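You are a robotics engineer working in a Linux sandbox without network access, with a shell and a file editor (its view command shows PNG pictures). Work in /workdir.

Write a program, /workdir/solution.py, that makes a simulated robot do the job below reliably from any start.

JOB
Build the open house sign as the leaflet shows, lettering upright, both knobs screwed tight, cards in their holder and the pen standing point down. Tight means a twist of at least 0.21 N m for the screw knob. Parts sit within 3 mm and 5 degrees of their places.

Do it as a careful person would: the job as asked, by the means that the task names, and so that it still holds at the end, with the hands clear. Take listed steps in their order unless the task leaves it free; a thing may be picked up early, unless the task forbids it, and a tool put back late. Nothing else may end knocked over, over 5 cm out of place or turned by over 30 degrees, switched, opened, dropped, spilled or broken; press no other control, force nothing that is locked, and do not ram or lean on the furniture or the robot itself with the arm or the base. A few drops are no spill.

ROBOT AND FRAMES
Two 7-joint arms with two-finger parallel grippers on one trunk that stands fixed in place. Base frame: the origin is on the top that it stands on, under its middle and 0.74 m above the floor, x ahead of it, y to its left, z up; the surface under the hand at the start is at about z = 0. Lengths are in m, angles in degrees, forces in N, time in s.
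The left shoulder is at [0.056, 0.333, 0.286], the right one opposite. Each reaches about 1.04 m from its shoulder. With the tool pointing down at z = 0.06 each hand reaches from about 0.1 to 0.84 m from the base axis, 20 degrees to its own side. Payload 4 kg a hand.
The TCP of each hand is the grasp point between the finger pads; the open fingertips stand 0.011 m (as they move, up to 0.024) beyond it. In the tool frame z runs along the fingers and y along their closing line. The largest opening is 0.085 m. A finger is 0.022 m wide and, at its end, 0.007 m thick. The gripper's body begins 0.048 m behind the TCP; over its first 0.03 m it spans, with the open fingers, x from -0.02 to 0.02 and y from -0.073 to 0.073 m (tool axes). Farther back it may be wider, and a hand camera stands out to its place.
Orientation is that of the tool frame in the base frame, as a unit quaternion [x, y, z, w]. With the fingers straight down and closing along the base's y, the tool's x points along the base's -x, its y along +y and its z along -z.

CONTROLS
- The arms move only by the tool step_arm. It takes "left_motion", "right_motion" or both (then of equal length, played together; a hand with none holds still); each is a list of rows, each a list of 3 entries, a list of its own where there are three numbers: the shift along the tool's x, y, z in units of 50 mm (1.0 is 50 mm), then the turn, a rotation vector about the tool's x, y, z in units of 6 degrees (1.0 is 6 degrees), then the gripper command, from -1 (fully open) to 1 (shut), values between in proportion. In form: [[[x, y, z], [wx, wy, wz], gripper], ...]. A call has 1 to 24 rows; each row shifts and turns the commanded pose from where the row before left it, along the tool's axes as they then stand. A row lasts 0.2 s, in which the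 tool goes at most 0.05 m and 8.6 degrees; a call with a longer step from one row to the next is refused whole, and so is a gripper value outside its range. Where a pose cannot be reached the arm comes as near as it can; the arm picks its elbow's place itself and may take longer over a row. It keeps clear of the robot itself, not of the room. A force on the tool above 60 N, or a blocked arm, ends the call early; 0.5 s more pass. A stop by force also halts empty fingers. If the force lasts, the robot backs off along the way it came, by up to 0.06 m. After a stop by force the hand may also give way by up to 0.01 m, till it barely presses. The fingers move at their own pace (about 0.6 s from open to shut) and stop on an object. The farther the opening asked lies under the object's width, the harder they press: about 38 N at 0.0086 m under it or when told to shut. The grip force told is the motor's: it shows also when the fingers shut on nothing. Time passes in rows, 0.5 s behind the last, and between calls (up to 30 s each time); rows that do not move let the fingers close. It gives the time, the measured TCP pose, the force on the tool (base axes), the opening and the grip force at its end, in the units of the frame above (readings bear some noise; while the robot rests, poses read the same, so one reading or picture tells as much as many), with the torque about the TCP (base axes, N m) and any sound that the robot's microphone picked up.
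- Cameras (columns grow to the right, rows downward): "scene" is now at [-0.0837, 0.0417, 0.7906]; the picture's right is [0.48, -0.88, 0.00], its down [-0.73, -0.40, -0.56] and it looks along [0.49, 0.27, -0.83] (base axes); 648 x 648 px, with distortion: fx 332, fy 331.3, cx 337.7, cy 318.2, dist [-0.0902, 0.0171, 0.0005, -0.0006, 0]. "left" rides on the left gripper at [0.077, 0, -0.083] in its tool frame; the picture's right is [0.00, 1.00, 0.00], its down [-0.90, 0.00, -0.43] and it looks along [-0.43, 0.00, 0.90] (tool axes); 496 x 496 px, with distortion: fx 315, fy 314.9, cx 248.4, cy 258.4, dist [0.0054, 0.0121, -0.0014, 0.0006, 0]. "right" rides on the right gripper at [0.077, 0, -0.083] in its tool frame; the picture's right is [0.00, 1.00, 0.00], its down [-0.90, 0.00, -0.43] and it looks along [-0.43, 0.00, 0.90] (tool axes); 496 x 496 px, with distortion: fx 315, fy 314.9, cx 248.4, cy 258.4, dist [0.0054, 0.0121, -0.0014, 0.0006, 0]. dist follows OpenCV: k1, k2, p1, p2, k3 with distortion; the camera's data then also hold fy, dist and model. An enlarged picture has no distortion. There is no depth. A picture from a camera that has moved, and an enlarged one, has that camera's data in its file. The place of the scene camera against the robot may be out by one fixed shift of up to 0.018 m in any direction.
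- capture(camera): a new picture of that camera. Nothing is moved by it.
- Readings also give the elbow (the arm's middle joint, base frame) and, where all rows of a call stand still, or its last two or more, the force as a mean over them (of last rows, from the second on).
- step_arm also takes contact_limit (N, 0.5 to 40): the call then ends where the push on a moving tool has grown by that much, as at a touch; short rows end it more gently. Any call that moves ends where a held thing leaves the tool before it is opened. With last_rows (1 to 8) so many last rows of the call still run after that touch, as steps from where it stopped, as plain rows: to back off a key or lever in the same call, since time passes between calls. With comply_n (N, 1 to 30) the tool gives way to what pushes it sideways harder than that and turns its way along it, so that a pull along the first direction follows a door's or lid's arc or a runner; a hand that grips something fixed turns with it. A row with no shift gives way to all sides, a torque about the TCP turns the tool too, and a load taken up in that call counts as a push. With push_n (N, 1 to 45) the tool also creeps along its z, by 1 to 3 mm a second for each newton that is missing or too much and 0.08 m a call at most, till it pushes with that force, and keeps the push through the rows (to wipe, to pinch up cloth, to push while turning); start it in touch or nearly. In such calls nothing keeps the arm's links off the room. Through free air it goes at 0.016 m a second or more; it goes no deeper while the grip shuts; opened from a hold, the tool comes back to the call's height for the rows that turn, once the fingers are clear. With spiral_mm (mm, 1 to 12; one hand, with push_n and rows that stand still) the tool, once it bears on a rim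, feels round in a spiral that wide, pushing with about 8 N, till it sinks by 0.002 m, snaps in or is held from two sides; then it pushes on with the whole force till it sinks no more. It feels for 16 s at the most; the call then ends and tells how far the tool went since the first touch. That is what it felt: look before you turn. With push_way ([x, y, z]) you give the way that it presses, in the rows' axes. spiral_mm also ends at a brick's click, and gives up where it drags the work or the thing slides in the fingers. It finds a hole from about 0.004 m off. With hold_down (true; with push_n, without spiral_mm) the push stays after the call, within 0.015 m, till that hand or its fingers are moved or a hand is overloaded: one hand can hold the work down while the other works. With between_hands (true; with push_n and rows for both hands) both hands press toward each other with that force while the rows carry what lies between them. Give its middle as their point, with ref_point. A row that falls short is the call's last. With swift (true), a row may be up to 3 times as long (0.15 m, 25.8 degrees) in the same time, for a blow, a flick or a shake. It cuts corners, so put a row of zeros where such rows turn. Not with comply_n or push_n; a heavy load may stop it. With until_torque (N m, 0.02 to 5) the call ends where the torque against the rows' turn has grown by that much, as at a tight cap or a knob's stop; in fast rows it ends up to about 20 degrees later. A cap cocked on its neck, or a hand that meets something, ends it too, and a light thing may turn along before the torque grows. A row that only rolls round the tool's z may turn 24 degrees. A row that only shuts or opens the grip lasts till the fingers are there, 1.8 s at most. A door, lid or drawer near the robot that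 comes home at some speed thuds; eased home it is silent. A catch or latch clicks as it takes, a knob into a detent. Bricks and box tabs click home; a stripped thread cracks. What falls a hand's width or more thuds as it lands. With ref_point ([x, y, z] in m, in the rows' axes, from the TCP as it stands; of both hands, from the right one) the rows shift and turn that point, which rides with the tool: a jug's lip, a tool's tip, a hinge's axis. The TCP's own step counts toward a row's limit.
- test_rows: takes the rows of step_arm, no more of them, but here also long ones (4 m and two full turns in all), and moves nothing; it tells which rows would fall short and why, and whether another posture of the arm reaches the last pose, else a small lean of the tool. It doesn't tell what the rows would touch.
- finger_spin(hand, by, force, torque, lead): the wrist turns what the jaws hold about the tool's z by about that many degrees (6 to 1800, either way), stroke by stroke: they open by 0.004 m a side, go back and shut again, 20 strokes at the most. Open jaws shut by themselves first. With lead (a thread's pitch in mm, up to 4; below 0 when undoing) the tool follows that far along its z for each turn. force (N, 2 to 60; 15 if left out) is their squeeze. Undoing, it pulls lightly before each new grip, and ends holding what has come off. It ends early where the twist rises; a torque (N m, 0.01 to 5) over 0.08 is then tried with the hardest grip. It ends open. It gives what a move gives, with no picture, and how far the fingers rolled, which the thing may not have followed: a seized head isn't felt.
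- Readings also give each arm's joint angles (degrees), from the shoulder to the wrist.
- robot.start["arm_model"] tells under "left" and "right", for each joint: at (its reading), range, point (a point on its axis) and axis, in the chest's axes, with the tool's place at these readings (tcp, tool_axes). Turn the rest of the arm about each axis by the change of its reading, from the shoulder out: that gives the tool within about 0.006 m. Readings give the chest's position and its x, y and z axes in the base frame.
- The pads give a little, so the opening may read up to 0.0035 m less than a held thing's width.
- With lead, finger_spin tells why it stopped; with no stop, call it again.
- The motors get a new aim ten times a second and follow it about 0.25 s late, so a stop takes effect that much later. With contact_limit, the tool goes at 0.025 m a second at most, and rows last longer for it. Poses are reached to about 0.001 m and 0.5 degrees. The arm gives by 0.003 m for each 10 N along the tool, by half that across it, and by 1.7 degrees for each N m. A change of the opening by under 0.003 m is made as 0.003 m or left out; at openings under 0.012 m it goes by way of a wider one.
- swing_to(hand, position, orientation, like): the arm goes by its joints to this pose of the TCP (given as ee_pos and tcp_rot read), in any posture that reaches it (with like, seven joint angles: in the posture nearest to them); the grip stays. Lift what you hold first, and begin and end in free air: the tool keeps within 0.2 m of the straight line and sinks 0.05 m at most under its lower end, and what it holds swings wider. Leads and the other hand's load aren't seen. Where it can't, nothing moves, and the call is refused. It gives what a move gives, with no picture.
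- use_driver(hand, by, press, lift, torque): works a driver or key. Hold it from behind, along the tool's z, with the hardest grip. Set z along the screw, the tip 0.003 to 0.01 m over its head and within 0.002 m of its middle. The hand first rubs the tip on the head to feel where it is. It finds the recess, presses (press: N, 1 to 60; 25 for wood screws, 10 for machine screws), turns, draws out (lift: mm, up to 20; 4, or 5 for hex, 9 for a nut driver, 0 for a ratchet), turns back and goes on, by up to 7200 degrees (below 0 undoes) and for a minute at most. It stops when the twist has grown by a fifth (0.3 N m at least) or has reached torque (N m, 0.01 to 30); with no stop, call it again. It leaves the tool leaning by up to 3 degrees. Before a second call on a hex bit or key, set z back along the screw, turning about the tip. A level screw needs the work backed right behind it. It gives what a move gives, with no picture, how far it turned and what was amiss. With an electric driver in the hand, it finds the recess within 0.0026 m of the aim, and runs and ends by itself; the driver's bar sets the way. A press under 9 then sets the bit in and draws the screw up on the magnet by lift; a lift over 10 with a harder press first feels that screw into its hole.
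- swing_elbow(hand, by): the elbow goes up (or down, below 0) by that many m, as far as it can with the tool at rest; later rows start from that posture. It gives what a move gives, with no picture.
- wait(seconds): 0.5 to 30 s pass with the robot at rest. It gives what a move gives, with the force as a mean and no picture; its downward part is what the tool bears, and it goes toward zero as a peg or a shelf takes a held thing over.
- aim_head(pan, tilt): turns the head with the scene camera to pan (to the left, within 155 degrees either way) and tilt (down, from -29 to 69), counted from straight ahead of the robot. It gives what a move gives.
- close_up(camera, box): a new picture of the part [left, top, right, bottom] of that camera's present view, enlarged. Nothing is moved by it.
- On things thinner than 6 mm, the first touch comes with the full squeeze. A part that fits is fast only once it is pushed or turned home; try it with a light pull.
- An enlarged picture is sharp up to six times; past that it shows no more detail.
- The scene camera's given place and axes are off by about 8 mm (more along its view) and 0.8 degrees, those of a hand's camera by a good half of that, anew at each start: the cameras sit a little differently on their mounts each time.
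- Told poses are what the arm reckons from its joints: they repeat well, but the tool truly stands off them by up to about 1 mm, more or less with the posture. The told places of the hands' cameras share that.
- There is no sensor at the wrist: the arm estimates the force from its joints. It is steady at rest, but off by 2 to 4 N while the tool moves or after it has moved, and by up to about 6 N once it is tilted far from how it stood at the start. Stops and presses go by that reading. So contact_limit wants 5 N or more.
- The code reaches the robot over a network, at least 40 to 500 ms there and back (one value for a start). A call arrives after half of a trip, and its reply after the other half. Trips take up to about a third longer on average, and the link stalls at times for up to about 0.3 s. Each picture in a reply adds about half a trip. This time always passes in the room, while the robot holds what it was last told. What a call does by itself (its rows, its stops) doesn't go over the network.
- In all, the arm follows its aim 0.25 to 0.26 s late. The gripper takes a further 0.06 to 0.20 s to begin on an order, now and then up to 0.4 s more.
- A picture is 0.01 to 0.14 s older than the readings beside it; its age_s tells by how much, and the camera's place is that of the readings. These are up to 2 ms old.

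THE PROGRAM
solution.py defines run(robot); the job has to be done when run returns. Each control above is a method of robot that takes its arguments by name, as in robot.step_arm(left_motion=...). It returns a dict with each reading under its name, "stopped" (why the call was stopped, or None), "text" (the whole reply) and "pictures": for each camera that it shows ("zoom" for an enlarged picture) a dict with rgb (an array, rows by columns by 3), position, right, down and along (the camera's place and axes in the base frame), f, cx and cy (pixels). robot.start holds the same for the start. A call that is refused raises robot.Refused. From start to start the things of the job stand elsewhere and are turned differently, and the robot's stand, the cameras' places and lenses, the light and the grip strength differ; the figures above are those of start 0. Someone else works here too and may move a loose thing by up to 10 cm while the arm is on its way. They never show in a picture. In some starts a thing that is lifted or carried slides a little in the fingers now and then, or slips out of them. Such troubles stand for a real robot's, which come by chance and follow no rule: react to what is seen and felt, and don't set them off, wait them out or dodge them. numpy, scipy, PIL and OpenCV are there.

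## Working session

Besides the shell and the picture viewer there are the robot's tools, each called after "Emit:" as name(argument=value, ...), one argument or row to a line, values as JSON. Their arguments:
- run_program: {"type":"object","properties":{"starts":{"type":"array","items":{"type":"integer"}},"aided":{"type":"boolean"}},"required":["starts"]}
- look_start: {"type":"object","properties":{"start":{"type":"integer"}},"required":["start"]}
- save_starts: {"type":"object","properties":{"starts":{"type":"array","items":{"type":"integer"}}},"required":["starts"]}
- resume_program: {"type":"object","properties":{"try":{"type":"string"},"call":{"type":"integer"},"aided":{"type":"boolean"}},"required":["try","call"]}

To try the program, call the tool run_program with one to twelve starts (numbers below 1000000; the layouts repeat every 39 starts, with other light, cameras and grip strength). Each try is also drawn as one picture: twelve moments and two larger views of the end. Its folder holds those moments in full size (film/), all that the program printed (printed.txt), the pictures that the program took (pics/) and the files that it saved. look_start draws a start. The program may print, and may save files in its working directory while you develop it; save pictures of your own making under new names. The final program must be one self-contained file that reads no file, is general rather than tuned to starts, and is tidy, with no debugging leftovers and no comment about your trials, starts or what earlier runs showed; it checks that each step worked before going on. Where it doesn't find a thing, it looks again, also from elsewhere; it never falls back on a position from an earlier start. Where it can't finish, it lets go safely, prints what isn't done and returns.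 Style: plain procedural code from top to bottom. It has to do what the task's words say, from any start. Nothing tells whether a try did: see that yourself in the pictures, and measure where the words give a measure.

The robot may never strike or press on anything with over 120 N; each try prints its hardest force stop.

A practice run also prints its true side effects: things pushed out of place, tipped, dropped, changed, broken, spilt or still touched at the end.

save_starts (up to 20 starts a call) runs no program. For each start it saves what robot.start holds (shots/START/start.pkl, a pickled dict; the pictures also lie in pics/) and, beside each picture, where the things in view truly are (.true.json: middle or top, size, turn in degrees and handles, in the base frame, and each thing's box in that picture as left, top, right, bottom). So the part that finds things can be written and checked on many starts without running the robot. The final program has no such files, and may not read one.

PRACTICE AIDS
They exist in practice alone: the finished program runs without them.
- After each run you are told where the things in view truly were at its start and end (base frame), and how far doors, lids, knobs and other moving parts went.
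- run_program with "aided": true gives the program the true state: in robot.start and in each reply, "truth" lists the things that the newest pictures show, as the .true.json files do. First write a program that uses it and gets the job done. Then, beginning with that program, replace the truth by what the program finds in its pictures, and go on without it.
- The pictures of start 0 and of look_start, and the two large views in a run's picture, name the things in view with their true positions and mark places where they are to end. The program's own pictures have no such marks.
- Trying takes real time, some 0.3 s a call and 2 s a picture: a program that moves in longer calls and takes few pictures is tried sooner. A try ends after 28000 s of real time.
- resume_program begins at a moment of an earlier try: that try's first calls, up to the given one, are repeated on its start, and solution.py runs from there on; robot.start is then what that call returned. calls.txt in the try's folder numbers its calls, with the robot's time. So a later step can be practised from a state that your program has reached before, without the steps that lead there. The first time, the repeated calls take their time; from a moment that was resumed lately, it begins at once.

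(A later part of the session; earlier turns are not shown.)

View /workdir/runs/004_start7/film.png

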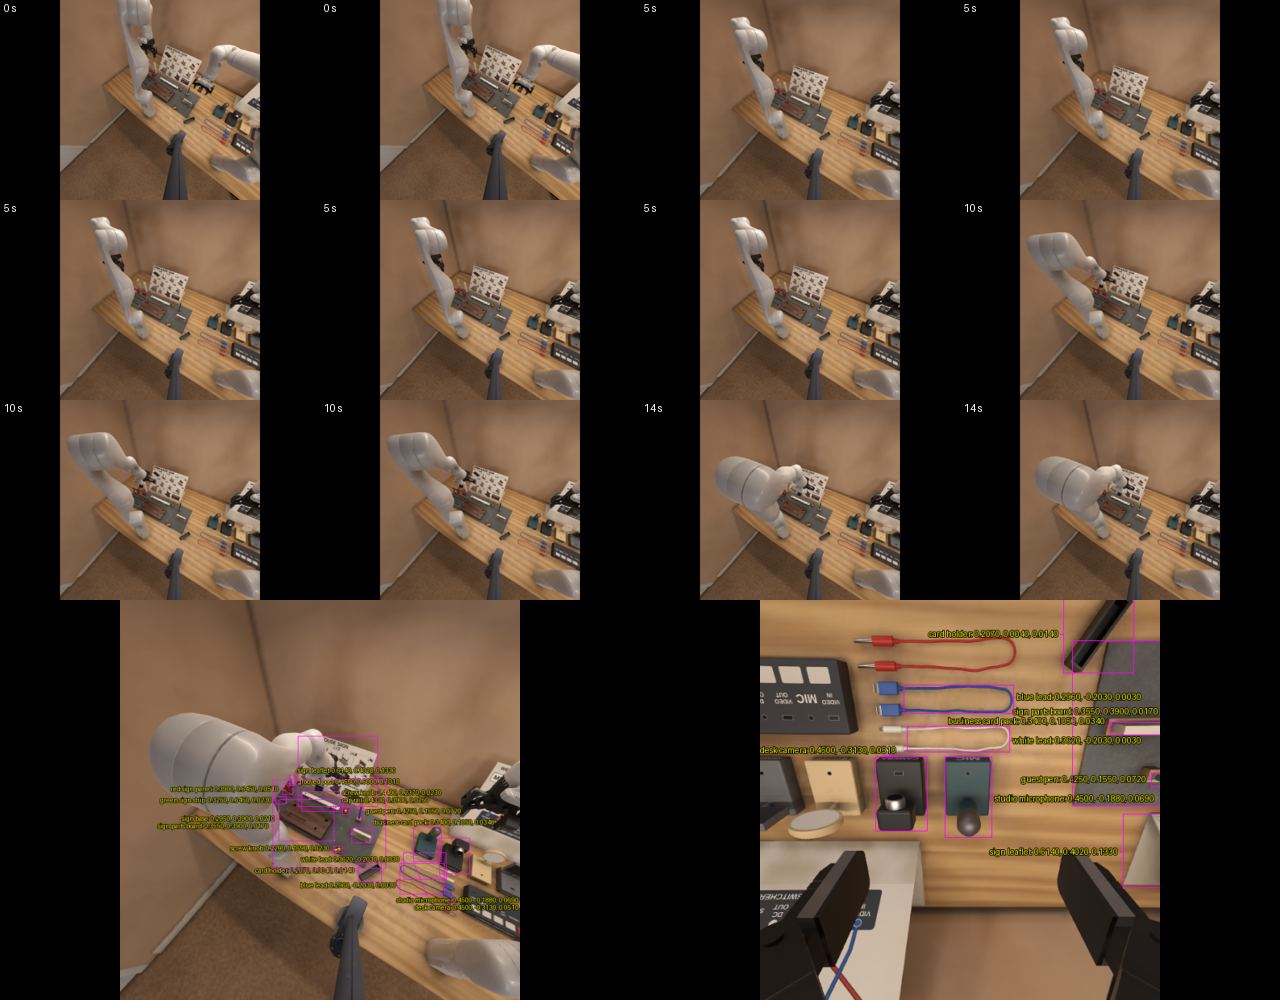

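View /workdir/runs/004_start7/pics/006_zoom.png

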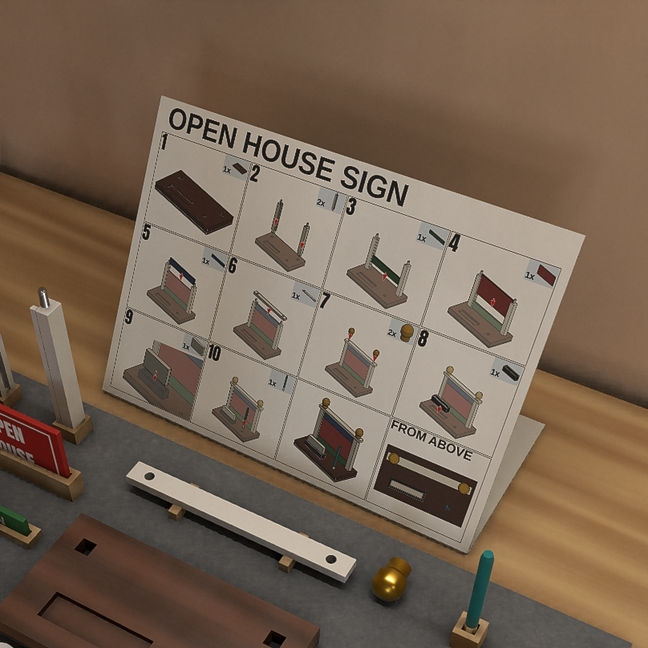

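View /workdir/runs/004_start7/pics/011_zoom.png

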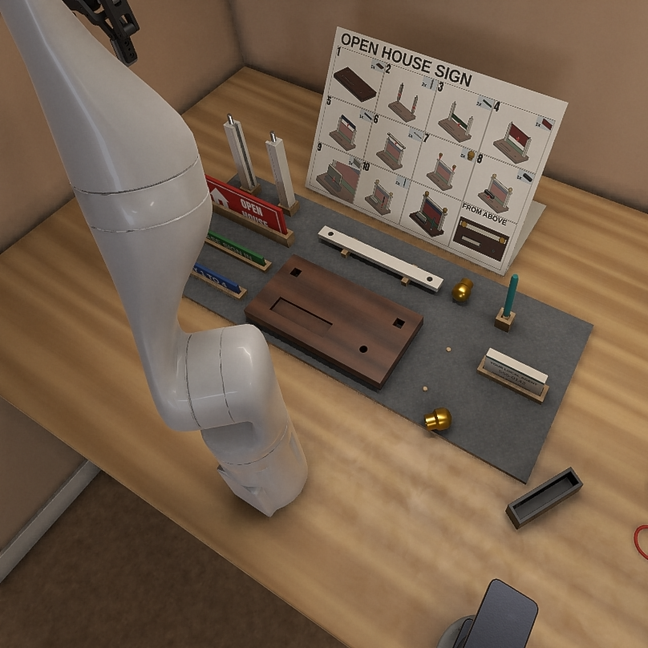

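View /workdir/runs/004_start7/pics/013_left.png

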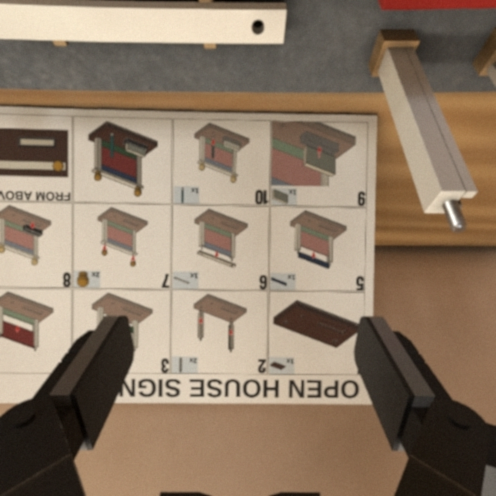

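```bash
cd /workdir; python3 -c "
from PIL import Image
d='runs/004_start7/pics/'
ims=[Image.open(d+f).rotate(180) for f in ['015_zoom.png','014_zoom.png','022_zoom.png','020_zoom.png','016_zoom.png','021_zoom.png']]
print(ims[0].size)
W=Image.new('RGB',(496*3,496*2))
for i,m in enumerate(ims): W.paste(m,(496*(i%3),496*(i//3)))
W.save('a.png')
ims=[Image.open(d+f) for f in ['007_zoom.png','008_zoom.png','009_zoom.png','010_zoom.png']]
W=Image.new('RGB',(648*2,648*2))
for i,m in enumerate(ims): W.paste(m,(648*(i%2),648*(i//2)))
W.save('b.png')
"
```

```text
(496, 496)
```

View /workdir/a.png

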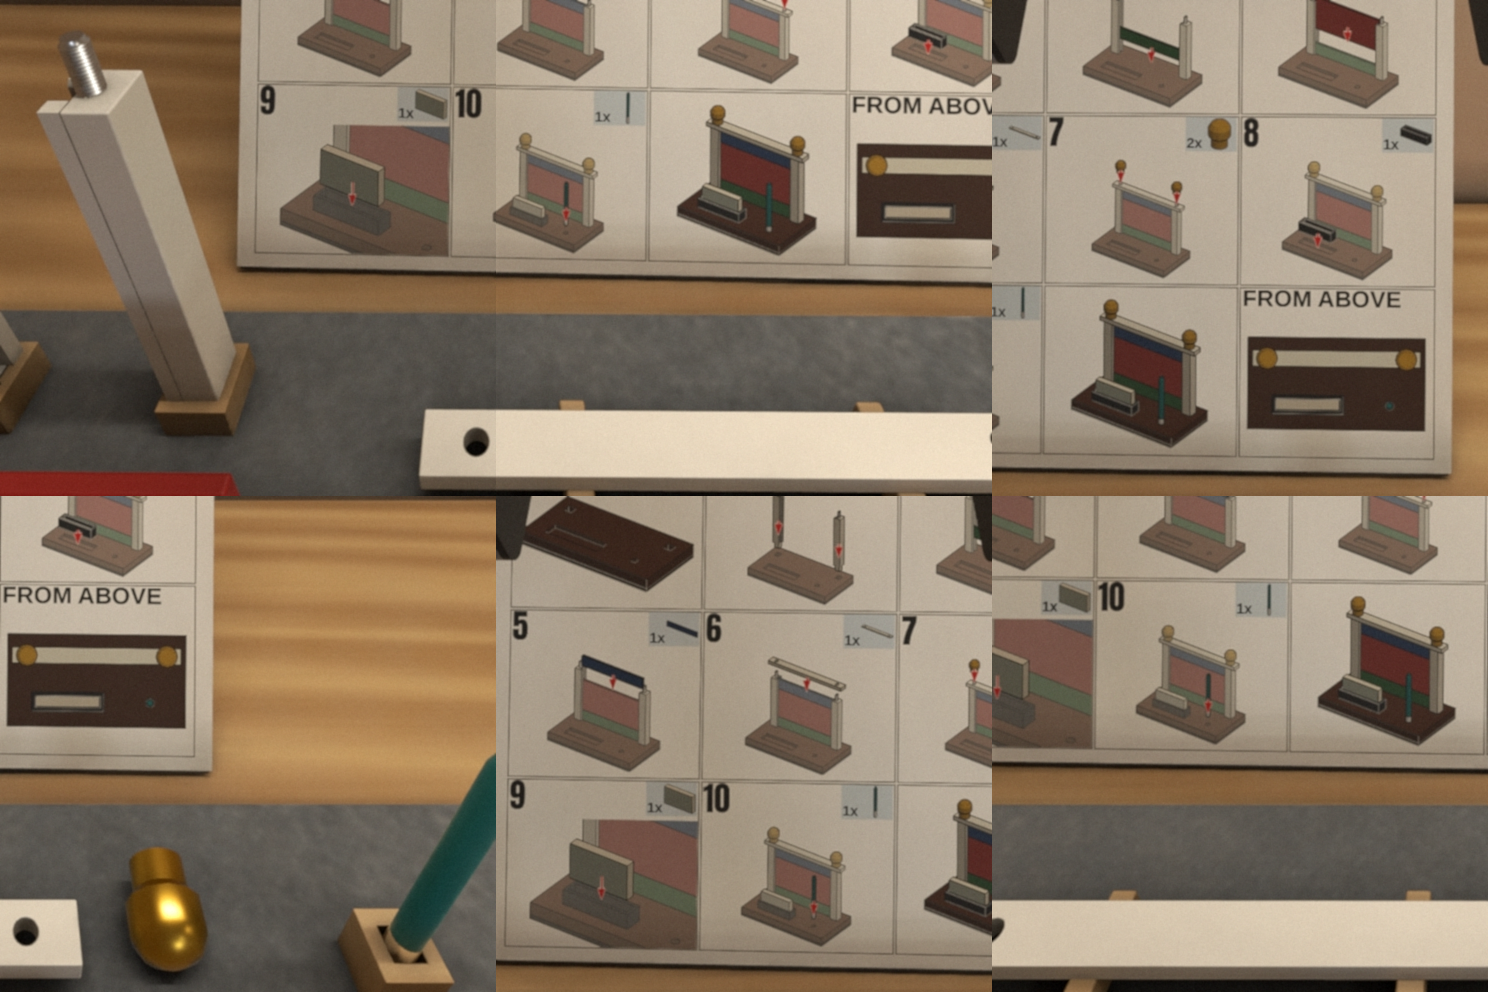

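View /workdir/b.png

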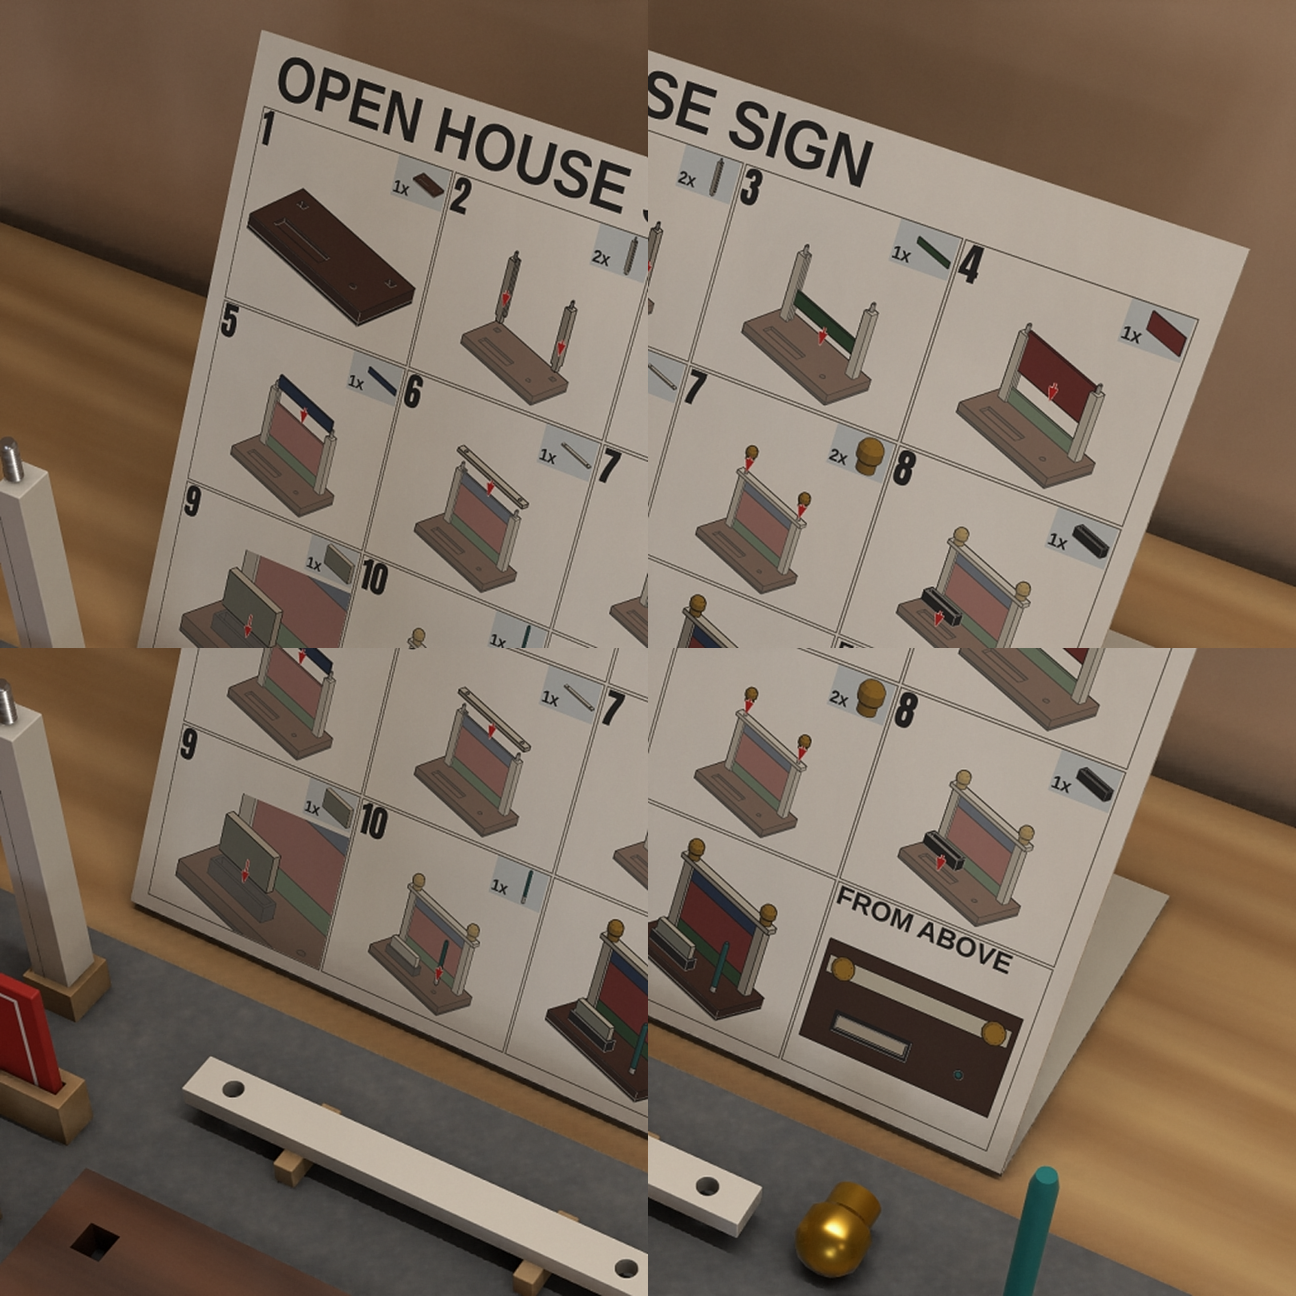

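```bash
cd /workdir; cat > solution.py <<'E'
import numpy as np, pickle, os
from scipy.spatial.transform import Rotation as Rot
DOWN=Rot.from_quat([0,1,0,0]).as_matrix()
def rz(a): return Rot.from_euler('z',a,degrees=True).as_matrix()
def ry(a): return Rot.from_euler('y',a,degrees=True).as_matrix()
S={}
def pose(h): return np.array(S['r'][h+'_ee_pos']),Rot.from_quat(S['r'][h+'_tcp_rot']).as_matrix()
def move(robot,h,p,R,g=-1):
    p0,R0=pose(h); p=np.array(p)
    w=Rot.from_matrix(R0.T@R).as_rotvec()
    n=int(max(1,np.ceil(np.linalg.norm(p-p0)/0.04),np.ceil(np.degrees(np.linalg.norm(w))/8)))
    rows=[]
    for i in range(n):
        Ri=R0@Rot.from_rotvec(w*i/n).as_matrix()
        rows.append([list(Ri.T@(p-p0)/n/0.05),list(np.degrees(w)/n/6),g])
    for i in range(0,n,24):
        S['r']=robot.step_arm(**{h+'_motion':rows[i:i+24]})
    p1,R1=pose(h)
    print('move',np.round(p,4),'err mm',np.round((p1-p)*1000,1),np.round(np.degrees(Rot.from_matrix(R1@R.T).as_rotvec()),2),S['r']['stopped'],S['r'][h+'_joint angles'],list(S['r']['pictures']),S['r']['t'])
def look(robot,h,P,dist,yaw,lean,half):
    # camera axis leans by `lean` from straight down, toward heading yaw
    R=rz(yaw)@ry(25.5-lean)@DOWN
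    cam=np.array(P)-R@np.array([-0.43,0,0.903])*dist
    move(robot,h,cam-R@np.array([0.077,0,-0.083]),R)
    w=min(247,int(315*half/dist))
    r=robot.close_up(camera=h,box=[248-w,248-w,248+w,248+w])
def run(robot):
    print(os.getcwd(),os.listdir('.'))
    S['r']=robot.start
    B=np.array([0.295,0.39,0])
    move(robot,'right',[0.35,-0.2,0.35],DOWN)
    print(S['r']['text'])
    move(robot,'left',[0.36,0.5,0.33],DOWN)
    for i in range(3):
        S['r']=robot.step_arm(left_motion=[[[0,0,0],[0,0,0],-1]]); print(S['r']['left_ee_pos'],S['r']['left_tcp_rot'],S['r']['t'])
    look(robot,'left',B+[0,0,0.034],0.3,0,10,0.14)
    look(robot,'left',B+[0.03,0.1,0.034],0.22,0,10,0.035)
    look(robot,'left',B+[0.03,-0.1,0.034],0.22,0,10,0.035)
    look(robot,'left',B+[-0.03,-0.07,0.034],0.22,0,20,0.035)
    look(robot,'left',B+[-0.03,0.04,0.034],0.22,0,20,0.07)
    look(robot,'left',B+[0.0,-0.18,0.01],0.22,0,25,0.06)
    look(robot,'left',[0.34,0.105,0.04],0.25,0,45,0.06)
    look(robot,'left',[0.425,0.155,0.06],0.3,0,55,0.085)
    look(robot,'left',[0.229,0.169,0.023],0.25,-60,10,0.03)
    look(robot,'left',[0.207,0.004,0.014],0.25,-60,10,0.06)
    look(robot,'left',[0.34,0.105,0.04],0.3,-90,10,0.06)
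    look(robot,'left',[0.34,0.105,0.04],0.3,-150,45,0.06)
    move(robot,'left',[0.36,0.4,0.33],DOWN)
    look(robot,'left',[0.455,0.6,0.18],0.22,0,10,0.03)
    look(robot,'left',[0.455,0.69,0.17],0.22,70,40,0.04)
    look(robot,'left',[0.455,0.69,0.06],0.38,45,35,0.09)
    look(robot,'left',[0.35,0.645,0.04],0.38,0,35,0.12)
E
```

```text
(no output)
```

Emit:
run_program(
  starts=[7],
  aided=true,
)

```text
start 7: the program ran to its end; ended at 42 s after 38 calls; force stops 0; side effects: none; picture: runs/005_start7/film.png
truly, at the start (base frame, m): grooved post middle [0.455, 0.69, 0.101], turned -90.0 degrees; grooved post middle [0.455, 0.6, 0.101], turned 90.0 degrees; green sign strip middle [0.325, 0.645, 0.023], turned -90.0 degrees; red sign panel middle [0.39, 0.645, 0.051], turned -90.0 degrees; blue sign strip middle [0.26, 0.645, 0.023], turned -90.0 degrees; cap rail middle [0.43, 0.39, 0.025], turned -90.0 degrees; card holder middle [0.207, 0.004, 0.014], turned 148.0 degrees; business card pack middle [0.34, 0.105, 0.034], turned -90.0 degrees; guest pen middle [0.425, 0.155, 0.072], turned -90.0 degrees; screw knob middle [0.229, 0.169, 0.023], turned -148.0 degrees; screw knob middle [0.44, 0.237, 0.023], turned 60.0 degrees; studio microphone middle [0.45, -0.188, 0.069], turned -90.0 degrees; sign parts board middle [0.355, 0.39, 0.017], turned -90.0 degrees; white lead middle [0.362, -0.203, 0.003]; sign leaflet middle [0.614, 0.402, 0.133], turned -91.0 degrees; sign base middle [0.295, 0.39, 0.021], turned -90.0 degrees
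truly, at the end (base frame, m): grooved post middle [0.455, 0.69, 0.101], turned -90.0 degrees; grooved post middle [0.455, 0.6, 0.101], turned 90.0 degrees; green sign strip middle [0.325, 0.645, 0.023], turned -90.0 degrees; red sign panel middle [0.39, 0.645, 0.051], turned -90.0 degrees; blue sign strip middle [0.26, 0.645, 0.023], turned -90.0 degrees; cap rail middle [0.43, 0.39, 0.025], turned -90.0 degrees; card holder middle [0.207, 0.004, 0.014], turned 148.0 degrees; business card pack middle [0.34, 0.105, 0.034], turned -90.0 degrees; guest pen middle [0.425, 0.155, 0.072], turned -90.0 degrees; screw knob middle [0.229, 0.169, 0.023], turned -148.0 degrees; screw knob middle [0.44, 0.237, 0.023], turned 60.0 degrees; studio microphone middle [0.45, -0.188, 0.069], turned -90.0 degrees; white lead middle [0.362, -0.203, 0.003]; blue lead middle [0.296, -0.203, 0.003]; desk camera middle [0.45, -0.313, 0.051], turned -90.0 degrees; white plug middle [0.345, -0.322, 0.006], turned 180.0 degrees
0]
move [0.36 0.5  0.33] err mm [-0.7  0.   0.3] [ 0.11 -0.11  0.  ] None [-13.5, 4.6, 17.8, 97.6, -1.4, 77.8, -148.4] [] 3.5
[0.3597, 0.5008, 0.3298] [0.0, 1.0, 0.0, 0.0] 4.3
[0.3598, 0.5008, 0.3298] [0.0, 1.0, 0.0, 0.0] 5.1
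[0.3597, 0.5008, 0.3298] [0.0, 1.0, 0.0, 0.0] 5.8
move [0.2951 0.39   0.229 ] err mm [-0.5 -1.  -0.4] [ 0.24 -0.1   0.08] None [-1.9, 8.2, 9.9, 115.8, 2.0, 71.3, -169.1] [] 7.5
move [0.3389 0.49   0.1502] err mm [ 0.8  0.1 -0.9] [-0.1   0.24  0.13] None [-13.1, 24.6, 14.9, 110.7, 1.0, 59.4, -153.4] [] 9.2
move [0.3389 0.29   0.1502] err mm [-0.4 -0.   1.5] [-0.14 -0.21 -0.21] None [22.5, 21.0, 21.2, 117.0, -9.2, 59.1, -175.5] [] 11.1
move [0.2586 0.32   0.1508] err mm [-0.9  0.4 -0.1] [-0.13  0.   -0.22] None [42.2, 4.4, 43.5, 138.3, -4.3, 44.0, -175.2] [] 12.6
move [0.2586 0.43   0.1508] err mm [-0.5 -0.4  0.2] [0.02 0.   0.34] None [22.0, 8.6, 52.1, 135.3, -5.7, 44.4, -146.0] [] 14.0
move [0.2784 0.21   0.1258] err mm [-0.1 -0.7 -0.3] [ 0.46 -0.04 -0.35] None [81.1, 17.9, 64.9, 137.4, -26.3, 38.5, -175.6] [] 16.1
move [0.2636 0.105  0.1644] err mm [0.5 1.2 1. ] [-0.3   0.05  0.41] None [131.0, 45.2, 106.7, 136.4, -48.8, 49.0, -175.8] [] 18.0
move [0.2872 0.155  0.1979] err mm [-0.2 -1.1 -0.2] [-0.38  0.43 -0.34] None [133.6, 51.7, 124.8, 142.9, -52.0, 49.5, -159.0] [] 19.1
move [0.2334 0.1614 0.1687] err mm [ 0.9  1.1 -0. ] [ 0.26 -0.4   0.13] None [105.8, 34.6, 84.2, 123.5, -26.0, 68.0, -126.2] [] 21.7
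move [ 0.2114 -0.0036  0.1597] err mm [-1.  -0.8 -0.5] [ 0.33 -0.05  0.17] None [107.1, 46.9, 73.1, 101.2, -37.9, 82.3, -143.0] [] 23.6
move [0.34   0.1049 0.235 ] err mm [1.1 0.9 0.2] [-0.39  0.36 -0.28] None [93.7, 32.6, 72.2, 100.6, -17.7, 75.9, -107.0] [] 25.2
move [0.4368 0.1609 0.1998] err mm [ 0.4  0.  -0.9] [-0.3   0.09 -0.09] None [40.2, 34.2, 42.1, 91.7, -32.3, 82.2, -19.6] [] 27.8
move [0.36 0.4  0.33] err mm [-1.5 -0.9  1.6] [ 0.34 -0.34  0.34] None [66.8, 25.2, 111.9, 104.0, -23.3, 85.9, -131.7] [] 32.2
move [0.4689 0.6    0.2962] err mm [ 1.  -0.6  0.9] [-0.26  0.13 -0.2 ] None [-0.5, 47.8, 70.5, 60.7, -31.4, 105.0, -121.0] [] 34.9
move [0.4393 0.6468 0.2776] err mm [-1.1  1.1 -1.2] [ 0.01 -0.07 -0.13] None [14.5, 46.6, 95.8, 93.5, -49.4, 77.6, -167.6] [] 38.3
move [0.3644 0.5994 0.3023] err mm [ 0.1 -1.4 -0.7] [ 0.16  0.01 -0.04] None [22.6, 33.0, 100.2, 102.0, -38.4, 77.7, -141.8] [] 39.8
move [0.2218 0.645  0.2823] err mm [-0.5  0.   0.5] [ 0.22 -0.14  0.13] None [-3.8, 13.4, 81.7, 108.0, -24.3, 70.7, -86.7] [] 41.7
```

```bash
cd /workdir; head -c 1200 runs/005_start7/printed.txt; ls runs/005_start7/pics | grep png | tr '\n' ' '; cat > mont.py <<'E'
import sys,glob
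from PIL import Image, ImageDraw
# usage: mont.py out cols size rot files...
out,cols,size,rot=sys.argv[1],int(sys.argv[2]),int(sys.argv[3]),int(sys.argv[4]); fs=sys.argv[5:]
W=Image.new('RGB',(size*cols,size*((len(fs)+cols-1)//cols)))
for i,f in enumerate(fs):
    m=Image.open(f).convert('RGB').rotate(rot).resize((size,size),Image.LANCZOS); ImageDraw.Draw(m).text((3,3),f.split('/')[-1][:-4],fill=(255,255,0))
    W.paste(m,(size*(i%cols),size*(i//cols)))
W.save(out)
E
f=(runs/005_start7/pics/*zoom.png); python3 mont.py a.png 3 496 180 ${f[@]:0:6}; python3 mont.py b.png 3 496 180 ${f[@]:6:6}; python3 mont.py c.png 2 496 180 ${f[@]:12:4}
```

```text
/workdir/runs/005_start7 ['.link', 'solution.py', 'printed.txt', 'pics']
move [ 0.35 -0.2   0.35] err mm [ 0.1 -0.3  0.3] [0.11 0.   0.  ] None [28.0, 0.8, 4.3, 97.8, -0.2, 81.4, 156.3] [] 2.3
t: 2.3
left_ee_pos: [0.3938, 0.5775, 0.3089]
left_tcp_rot: [0.0, 1.0, 0.0, 0.0]
left_wrist_force: [0.6, 0.1, -0.2]
left_ft_torque: [-0.03, 0.07, -0.02]
left_grip_width: 0.0853
left_finger_force: 0.0
left_joint angles: [-21.3, 15.3, 20.5, 88.9, -5.5, 76.8, -137.6]
left_elbow: [0.1638, 0.3769, 0.691]
right_ee_pos: [0.3501, -0.2003, 0.3503]
right_tcp_rot: [0.0, 1.0, 0.001, 0.0]
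right_wrist_force: [1.7, 0.6, -0.6]
right_ft_torque: [-0.08, 0.32, 0.11]
right_grip_width: 0.0853
right_finger_force: 0.2
right_joint angles: [28.0, 0.8, 4.3, 97.8, -0.2, 81.4, 156.3]
right_elbow: [0.0682, -0.3319, 0.7071]
right joints allow a turn about the tool's z of: [330.0, -10.0]
chest position: [0.0001, 0.0, 0.2858]
chest axes: [[1.0, -0.0001, 0.0], [0.0001, 1.0, 0.0], [0.0, 0.0, 1.0]]
head pan, tilt: [37.7, 60.0]
move [0.36 0.5  0.33] err mm [-0.7  0.   0.3] [ 0.11 -0.11  0.  ] None [-13.5, 4.6, 17.8, 97.6, -1.4, 77.8, -148.4] [] 3.5
[0.3597, 0.5008, 0.3298] [0.0, 1.0, 0.0, 0.0] 4.3
[0.3598, 0.5008, 0.3298] [0.0, 000_left.png 000_right.png 000_scene.png 008_zoom.png 010_zoom.png 013_zoom.png 015_zoom.png 017_zoom.png 020_zoom.png 022_zoom.png 024_zoom.png 027_zoom.png 029_zoom.png 031_zoom.png 034_zoom.png 038_zoom.png 040_zoom.png 042_zoom.png 045_zoom.png 
```

View /workdir/a.png

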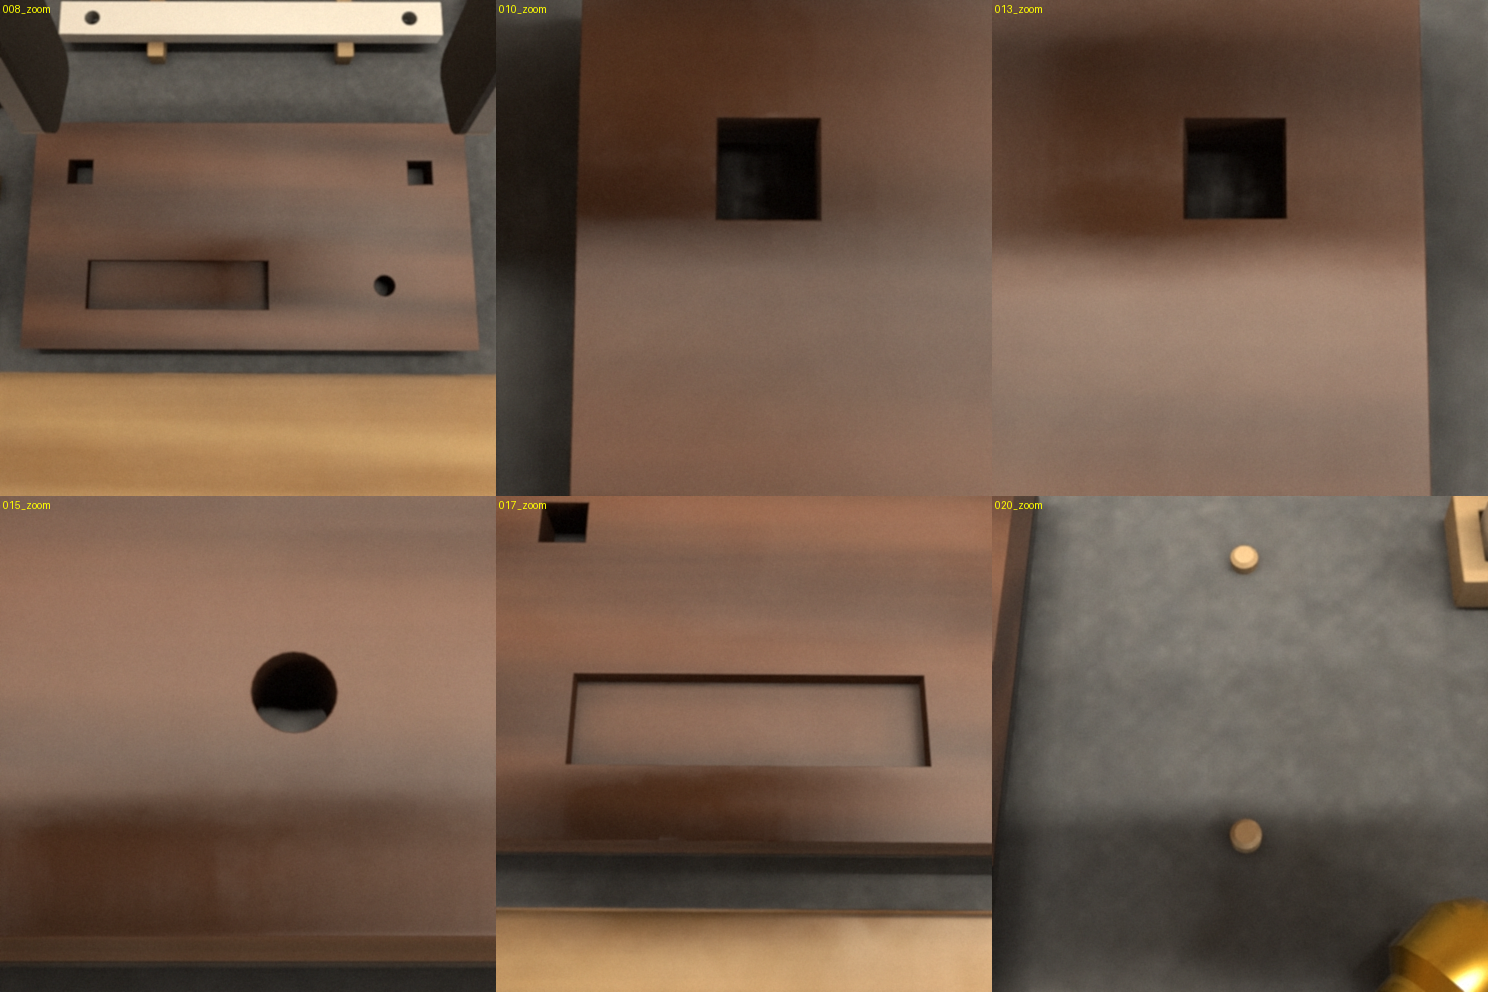

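View /workdir/b.png

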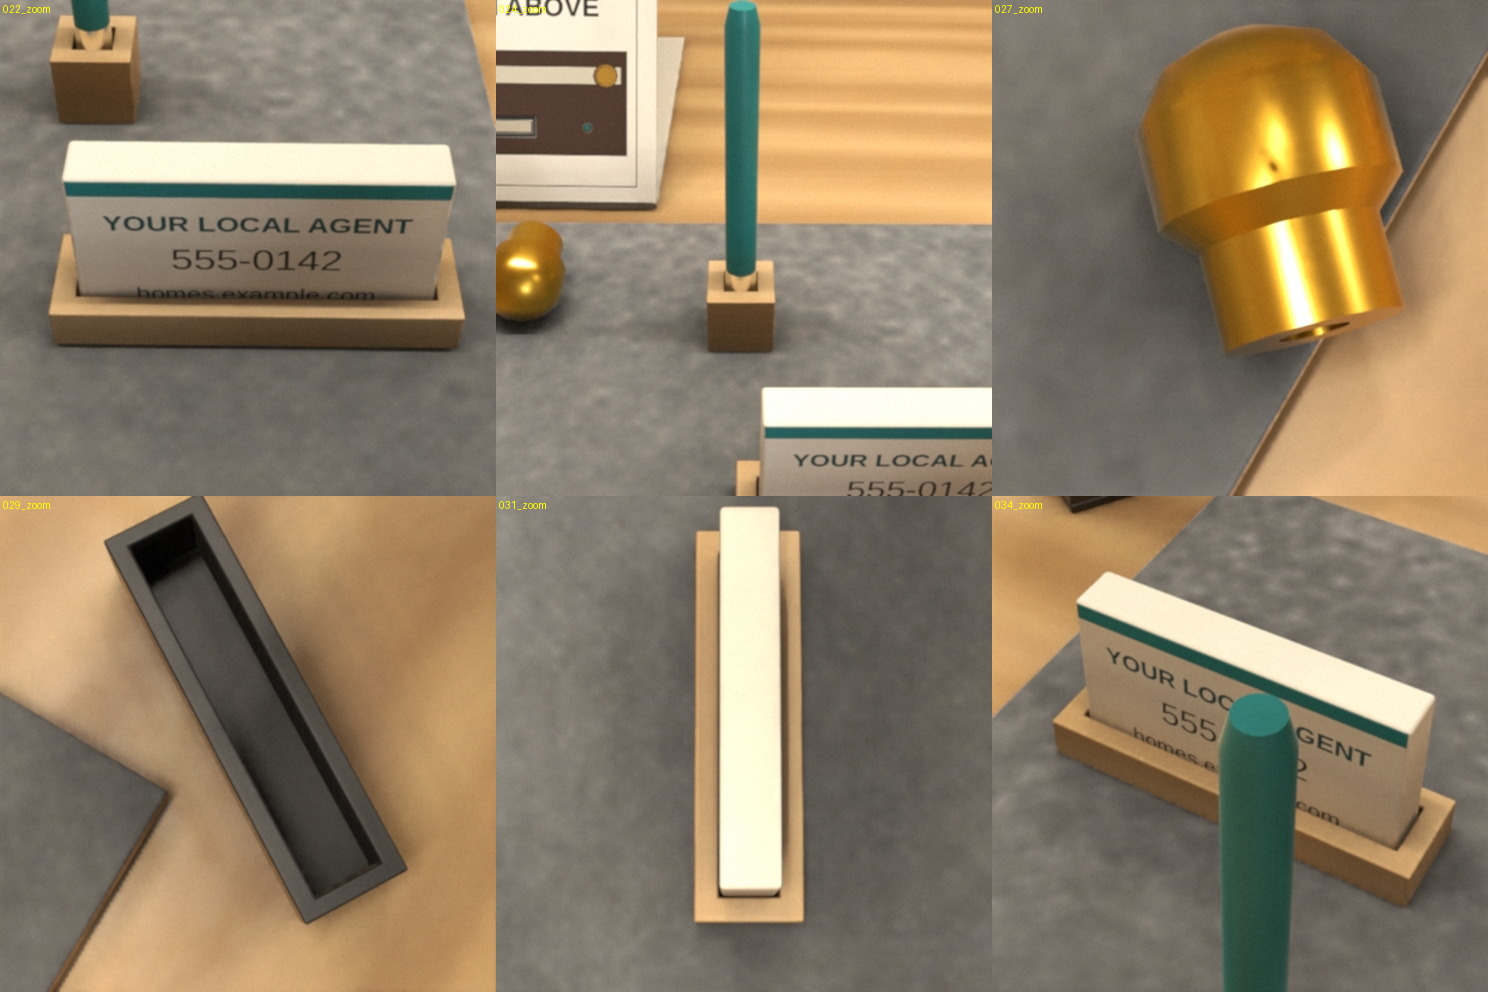

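View /workdir/c.png

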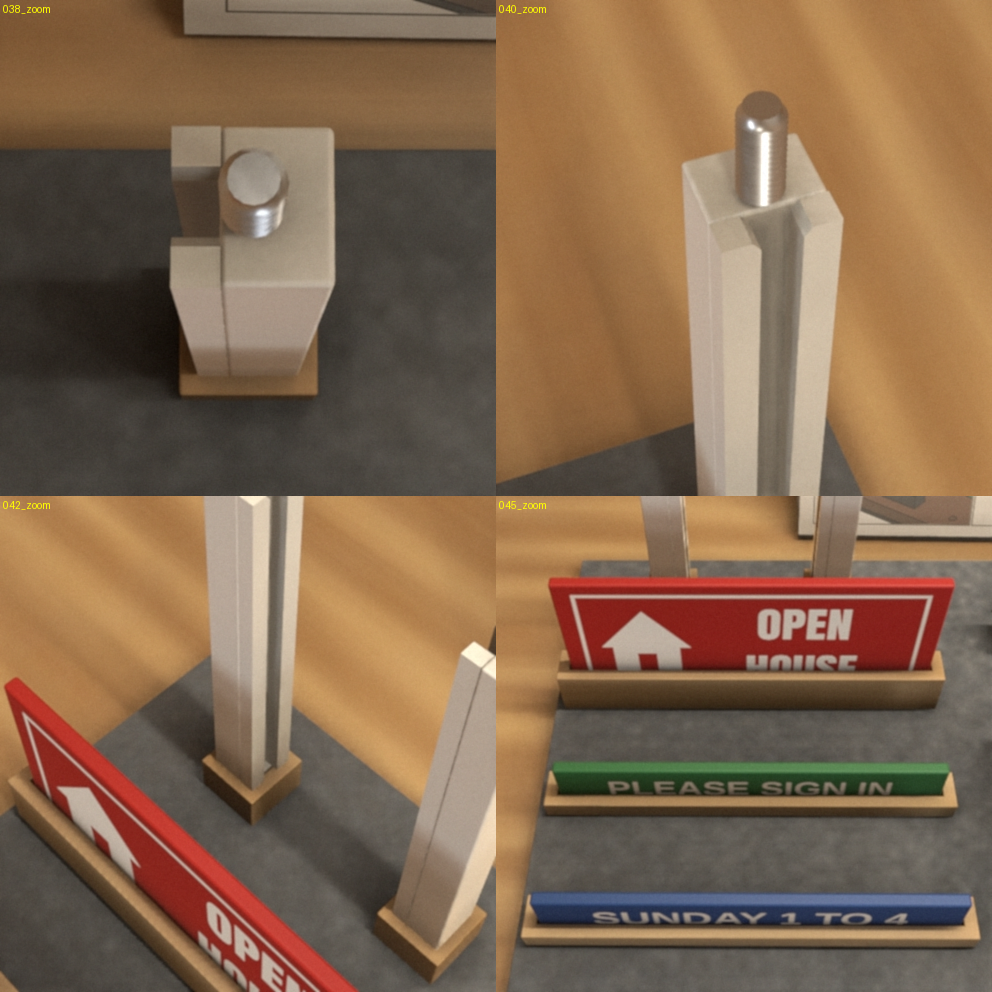

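```bash
cd /workdir; python3 - <<'E'
from PIL import Image, ImageDraw
import json
W=Image.new('RGB',(8*200,5*180))
for s in range(39):
    m=Image.open(f'shots/{s}/pics/000_scene.png').convert('RGB')
    th=json.load(open(f'shots/{s}/pics/000_scene.true.json'))['things']
    b=[t for t in th if t['name']=='cap rail'][0]['box']
    u,v=(b[0]+b[2])//2+10,(b[1]+b[3])//2+10
    c=m.crop((u-150,v-135,u+150,v+135)).resize((200,180),Image.LANCZOS)
    ImageDraw.Draw(c).text((2,2),str(s),fill=(255,255,0))
    W.paste(c,(200*(s%8),180*(s//8)))
W.save('a.png')
import pickle
for s in range(0,39,4):
    st=pickle.load(open(f'shots/{s}/start.pkl','rb'))
    for c in ['left','right','scene']:
        p=st['pictures'][c]; print(s,c,p['rgb'].shape,p['f'],p['fy'],p['cx'],p['cy'],p['dist'],p['position'].round(3) if c=='scene' else '')
E
```

```text
0 left (496, 496, 3) 315.0 314.9 248.4 258.4 [ 0.0054  0.0121 -0.0014  0.0006  0.    ] 
0 right (496, 496, 3) 315.0 314.9 248.4 258.4 [ 0.0054  0.0121 -0.0014  0.0006  0.    ] 
0 scene (648, 648, 3) 332.0 331.3 337.7 318.2 [-0.0902  0.0171  0.0005 -0.0006  0.    ] [-0.084  0.042  0.791]
4 left (496, 496, 3) 315.0 314.9 248.4 258.4 [ 0.0054  0.0121 -0.0014  0.0006  0.    ] 
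4 right (496, 496, 3) 315.0 314.9 248.4 258.4 [ 0.0054  0.0121 -0.0014  0.0006  0.    ] 
4 scene (648, 648, 3) 386.2 385.3 337.7 318.2 [-0.0902  0.0171  0.0005 -0.0006  0.    ] [-0.081  0.044  0.794]
8 left (496, 496, 3) 315.0 314.9 248.4 258.4 [ 0.0054  0.0121 -0.0014  0.0006  0.    ] 
8 right (496, 496, 3) 315.0 314.9 248.4 258.4 [ 0.0054  0.0121 -0.0014  0.0006  0.    ] 
8 scene (648, 648, 3) 303.7 303.1 337.7 318.2 [-0.0902  0.0171  0.0005 -0.0006  0.    ] [-0.087  0.044  0.789]
12 left (496, 496, 3) 315.0 314.9 248.4 258.4 [ 0.0054  0.0121 -0.0014  0.0006  0.    ] 
12 right (496, 496, 3) 315.0 314.9 248.4 258.4 [ 0.0054  0.0121 -0.0014  0.0006  0.    ] 
12 scene (648, 648, 3) 359.6 358.8 337.7 318.2 [-0.0902  0.0171  0.0005 -0.0006  0.    ] [-0.083  0.039  0.79 ]
16 left (496, 496, 3) 315.0 314.9 248.4 258.4 [ 0.0054  0.0121 -0.0014  0.0006  0.    ] 
16 right (496, 496, 3) 315.0 314.9 248.4 258.4 [ 0.0054  0.0121 -0.0014  0.0006  0.    ] 
16 scene (648, 648, 3) 314.0 313.3 337.7 318.2 [-0.0902  0.0171  0.0005 -0.0006  0.    ] [-0.104  0.062  0.787]
20 left (496, 496, 3) 315.0 314.9 248.4 258.4 [ 0.0054  0.0121 -0.0014  0.0006  0.    ] 
20 right (496, 496, 3) 315.0 314.9 248.4 258.4 [ 0.0054  0.0121 -0.0014  0.0006  0.    ] 
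20 scene (648, 648, 3) 321.2 320.6 337.7 318.2 [-0.0902  0.0171  0.0005 -0.0006  0.    ] [-0.084  0.046  0.793]
24 left (496, 496, 3) 315.0 314.9 248.4 258.4 [ 0.0054  0.0121 -0.0014  0.0006  0.    ] 
24 right (496, 496, 3) 315.0 314.9 248.4 258.4 [ 0.0054  0.0121 -0.0014  0.0006  0.    ] 
24 scene (648, 648, 3) 314.5 313.8 337.7 318.2 [-0.0902  0.0171  0.0005 -0.0006  0.    ] [-0.09   0.049  0.789]
28 left (496, 496, 3) 315.0 314.9 248.4 258.4 [ 0.0054  0.0121 -0.0014  0.0006  0.    ] 
28 right (496, 496, 3) 315.0 314.9 248.4 258.4 [ 0.0054  0.0121 -0.0014  0.0006  0.    ] 
28 scene (648, 648, 3) 339.2 338.5 337.7 318.2 [-0.0902  0.0171  0.0005 -0.0006  0.    ] [-0.094  0.051  0.787]
32 left (496, 496, 3) 315.0 314.9 248.4 258.4 [ 0.0054  0.0121 -0.0014  0.0006  0.    ] 
32 right (496, 496, 3) 315.0 314.9 248.4 258.4 [ 0.0054  0.0121 -0.0014  0.0006  0.    ] 
32 scene (648, 648, 3) 356.7 356.0 337.7 318.2 [-0.0902  0.0171  0.0005 -0.0006  0.    ] [-0.096  0.046  0.783]
36 left (496, 496, 3) 315.0 314.9 248.4 258.4 [ 0.0054  0.0121 -0.0014  0.0006  0.    ] 
36 right (496, 496, 3) 315.0 314.9 248.4 258.4 [ 0.0054  0.0121 -0.0014  0.0006  0.    ] 
36 scene (648, 648, 3) 288.2 287.6 337.7 318.2 [-0.0902  0.0171  0.0005 -0.0006  0.    ] [-0.1    0.062  0.79 ]
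```

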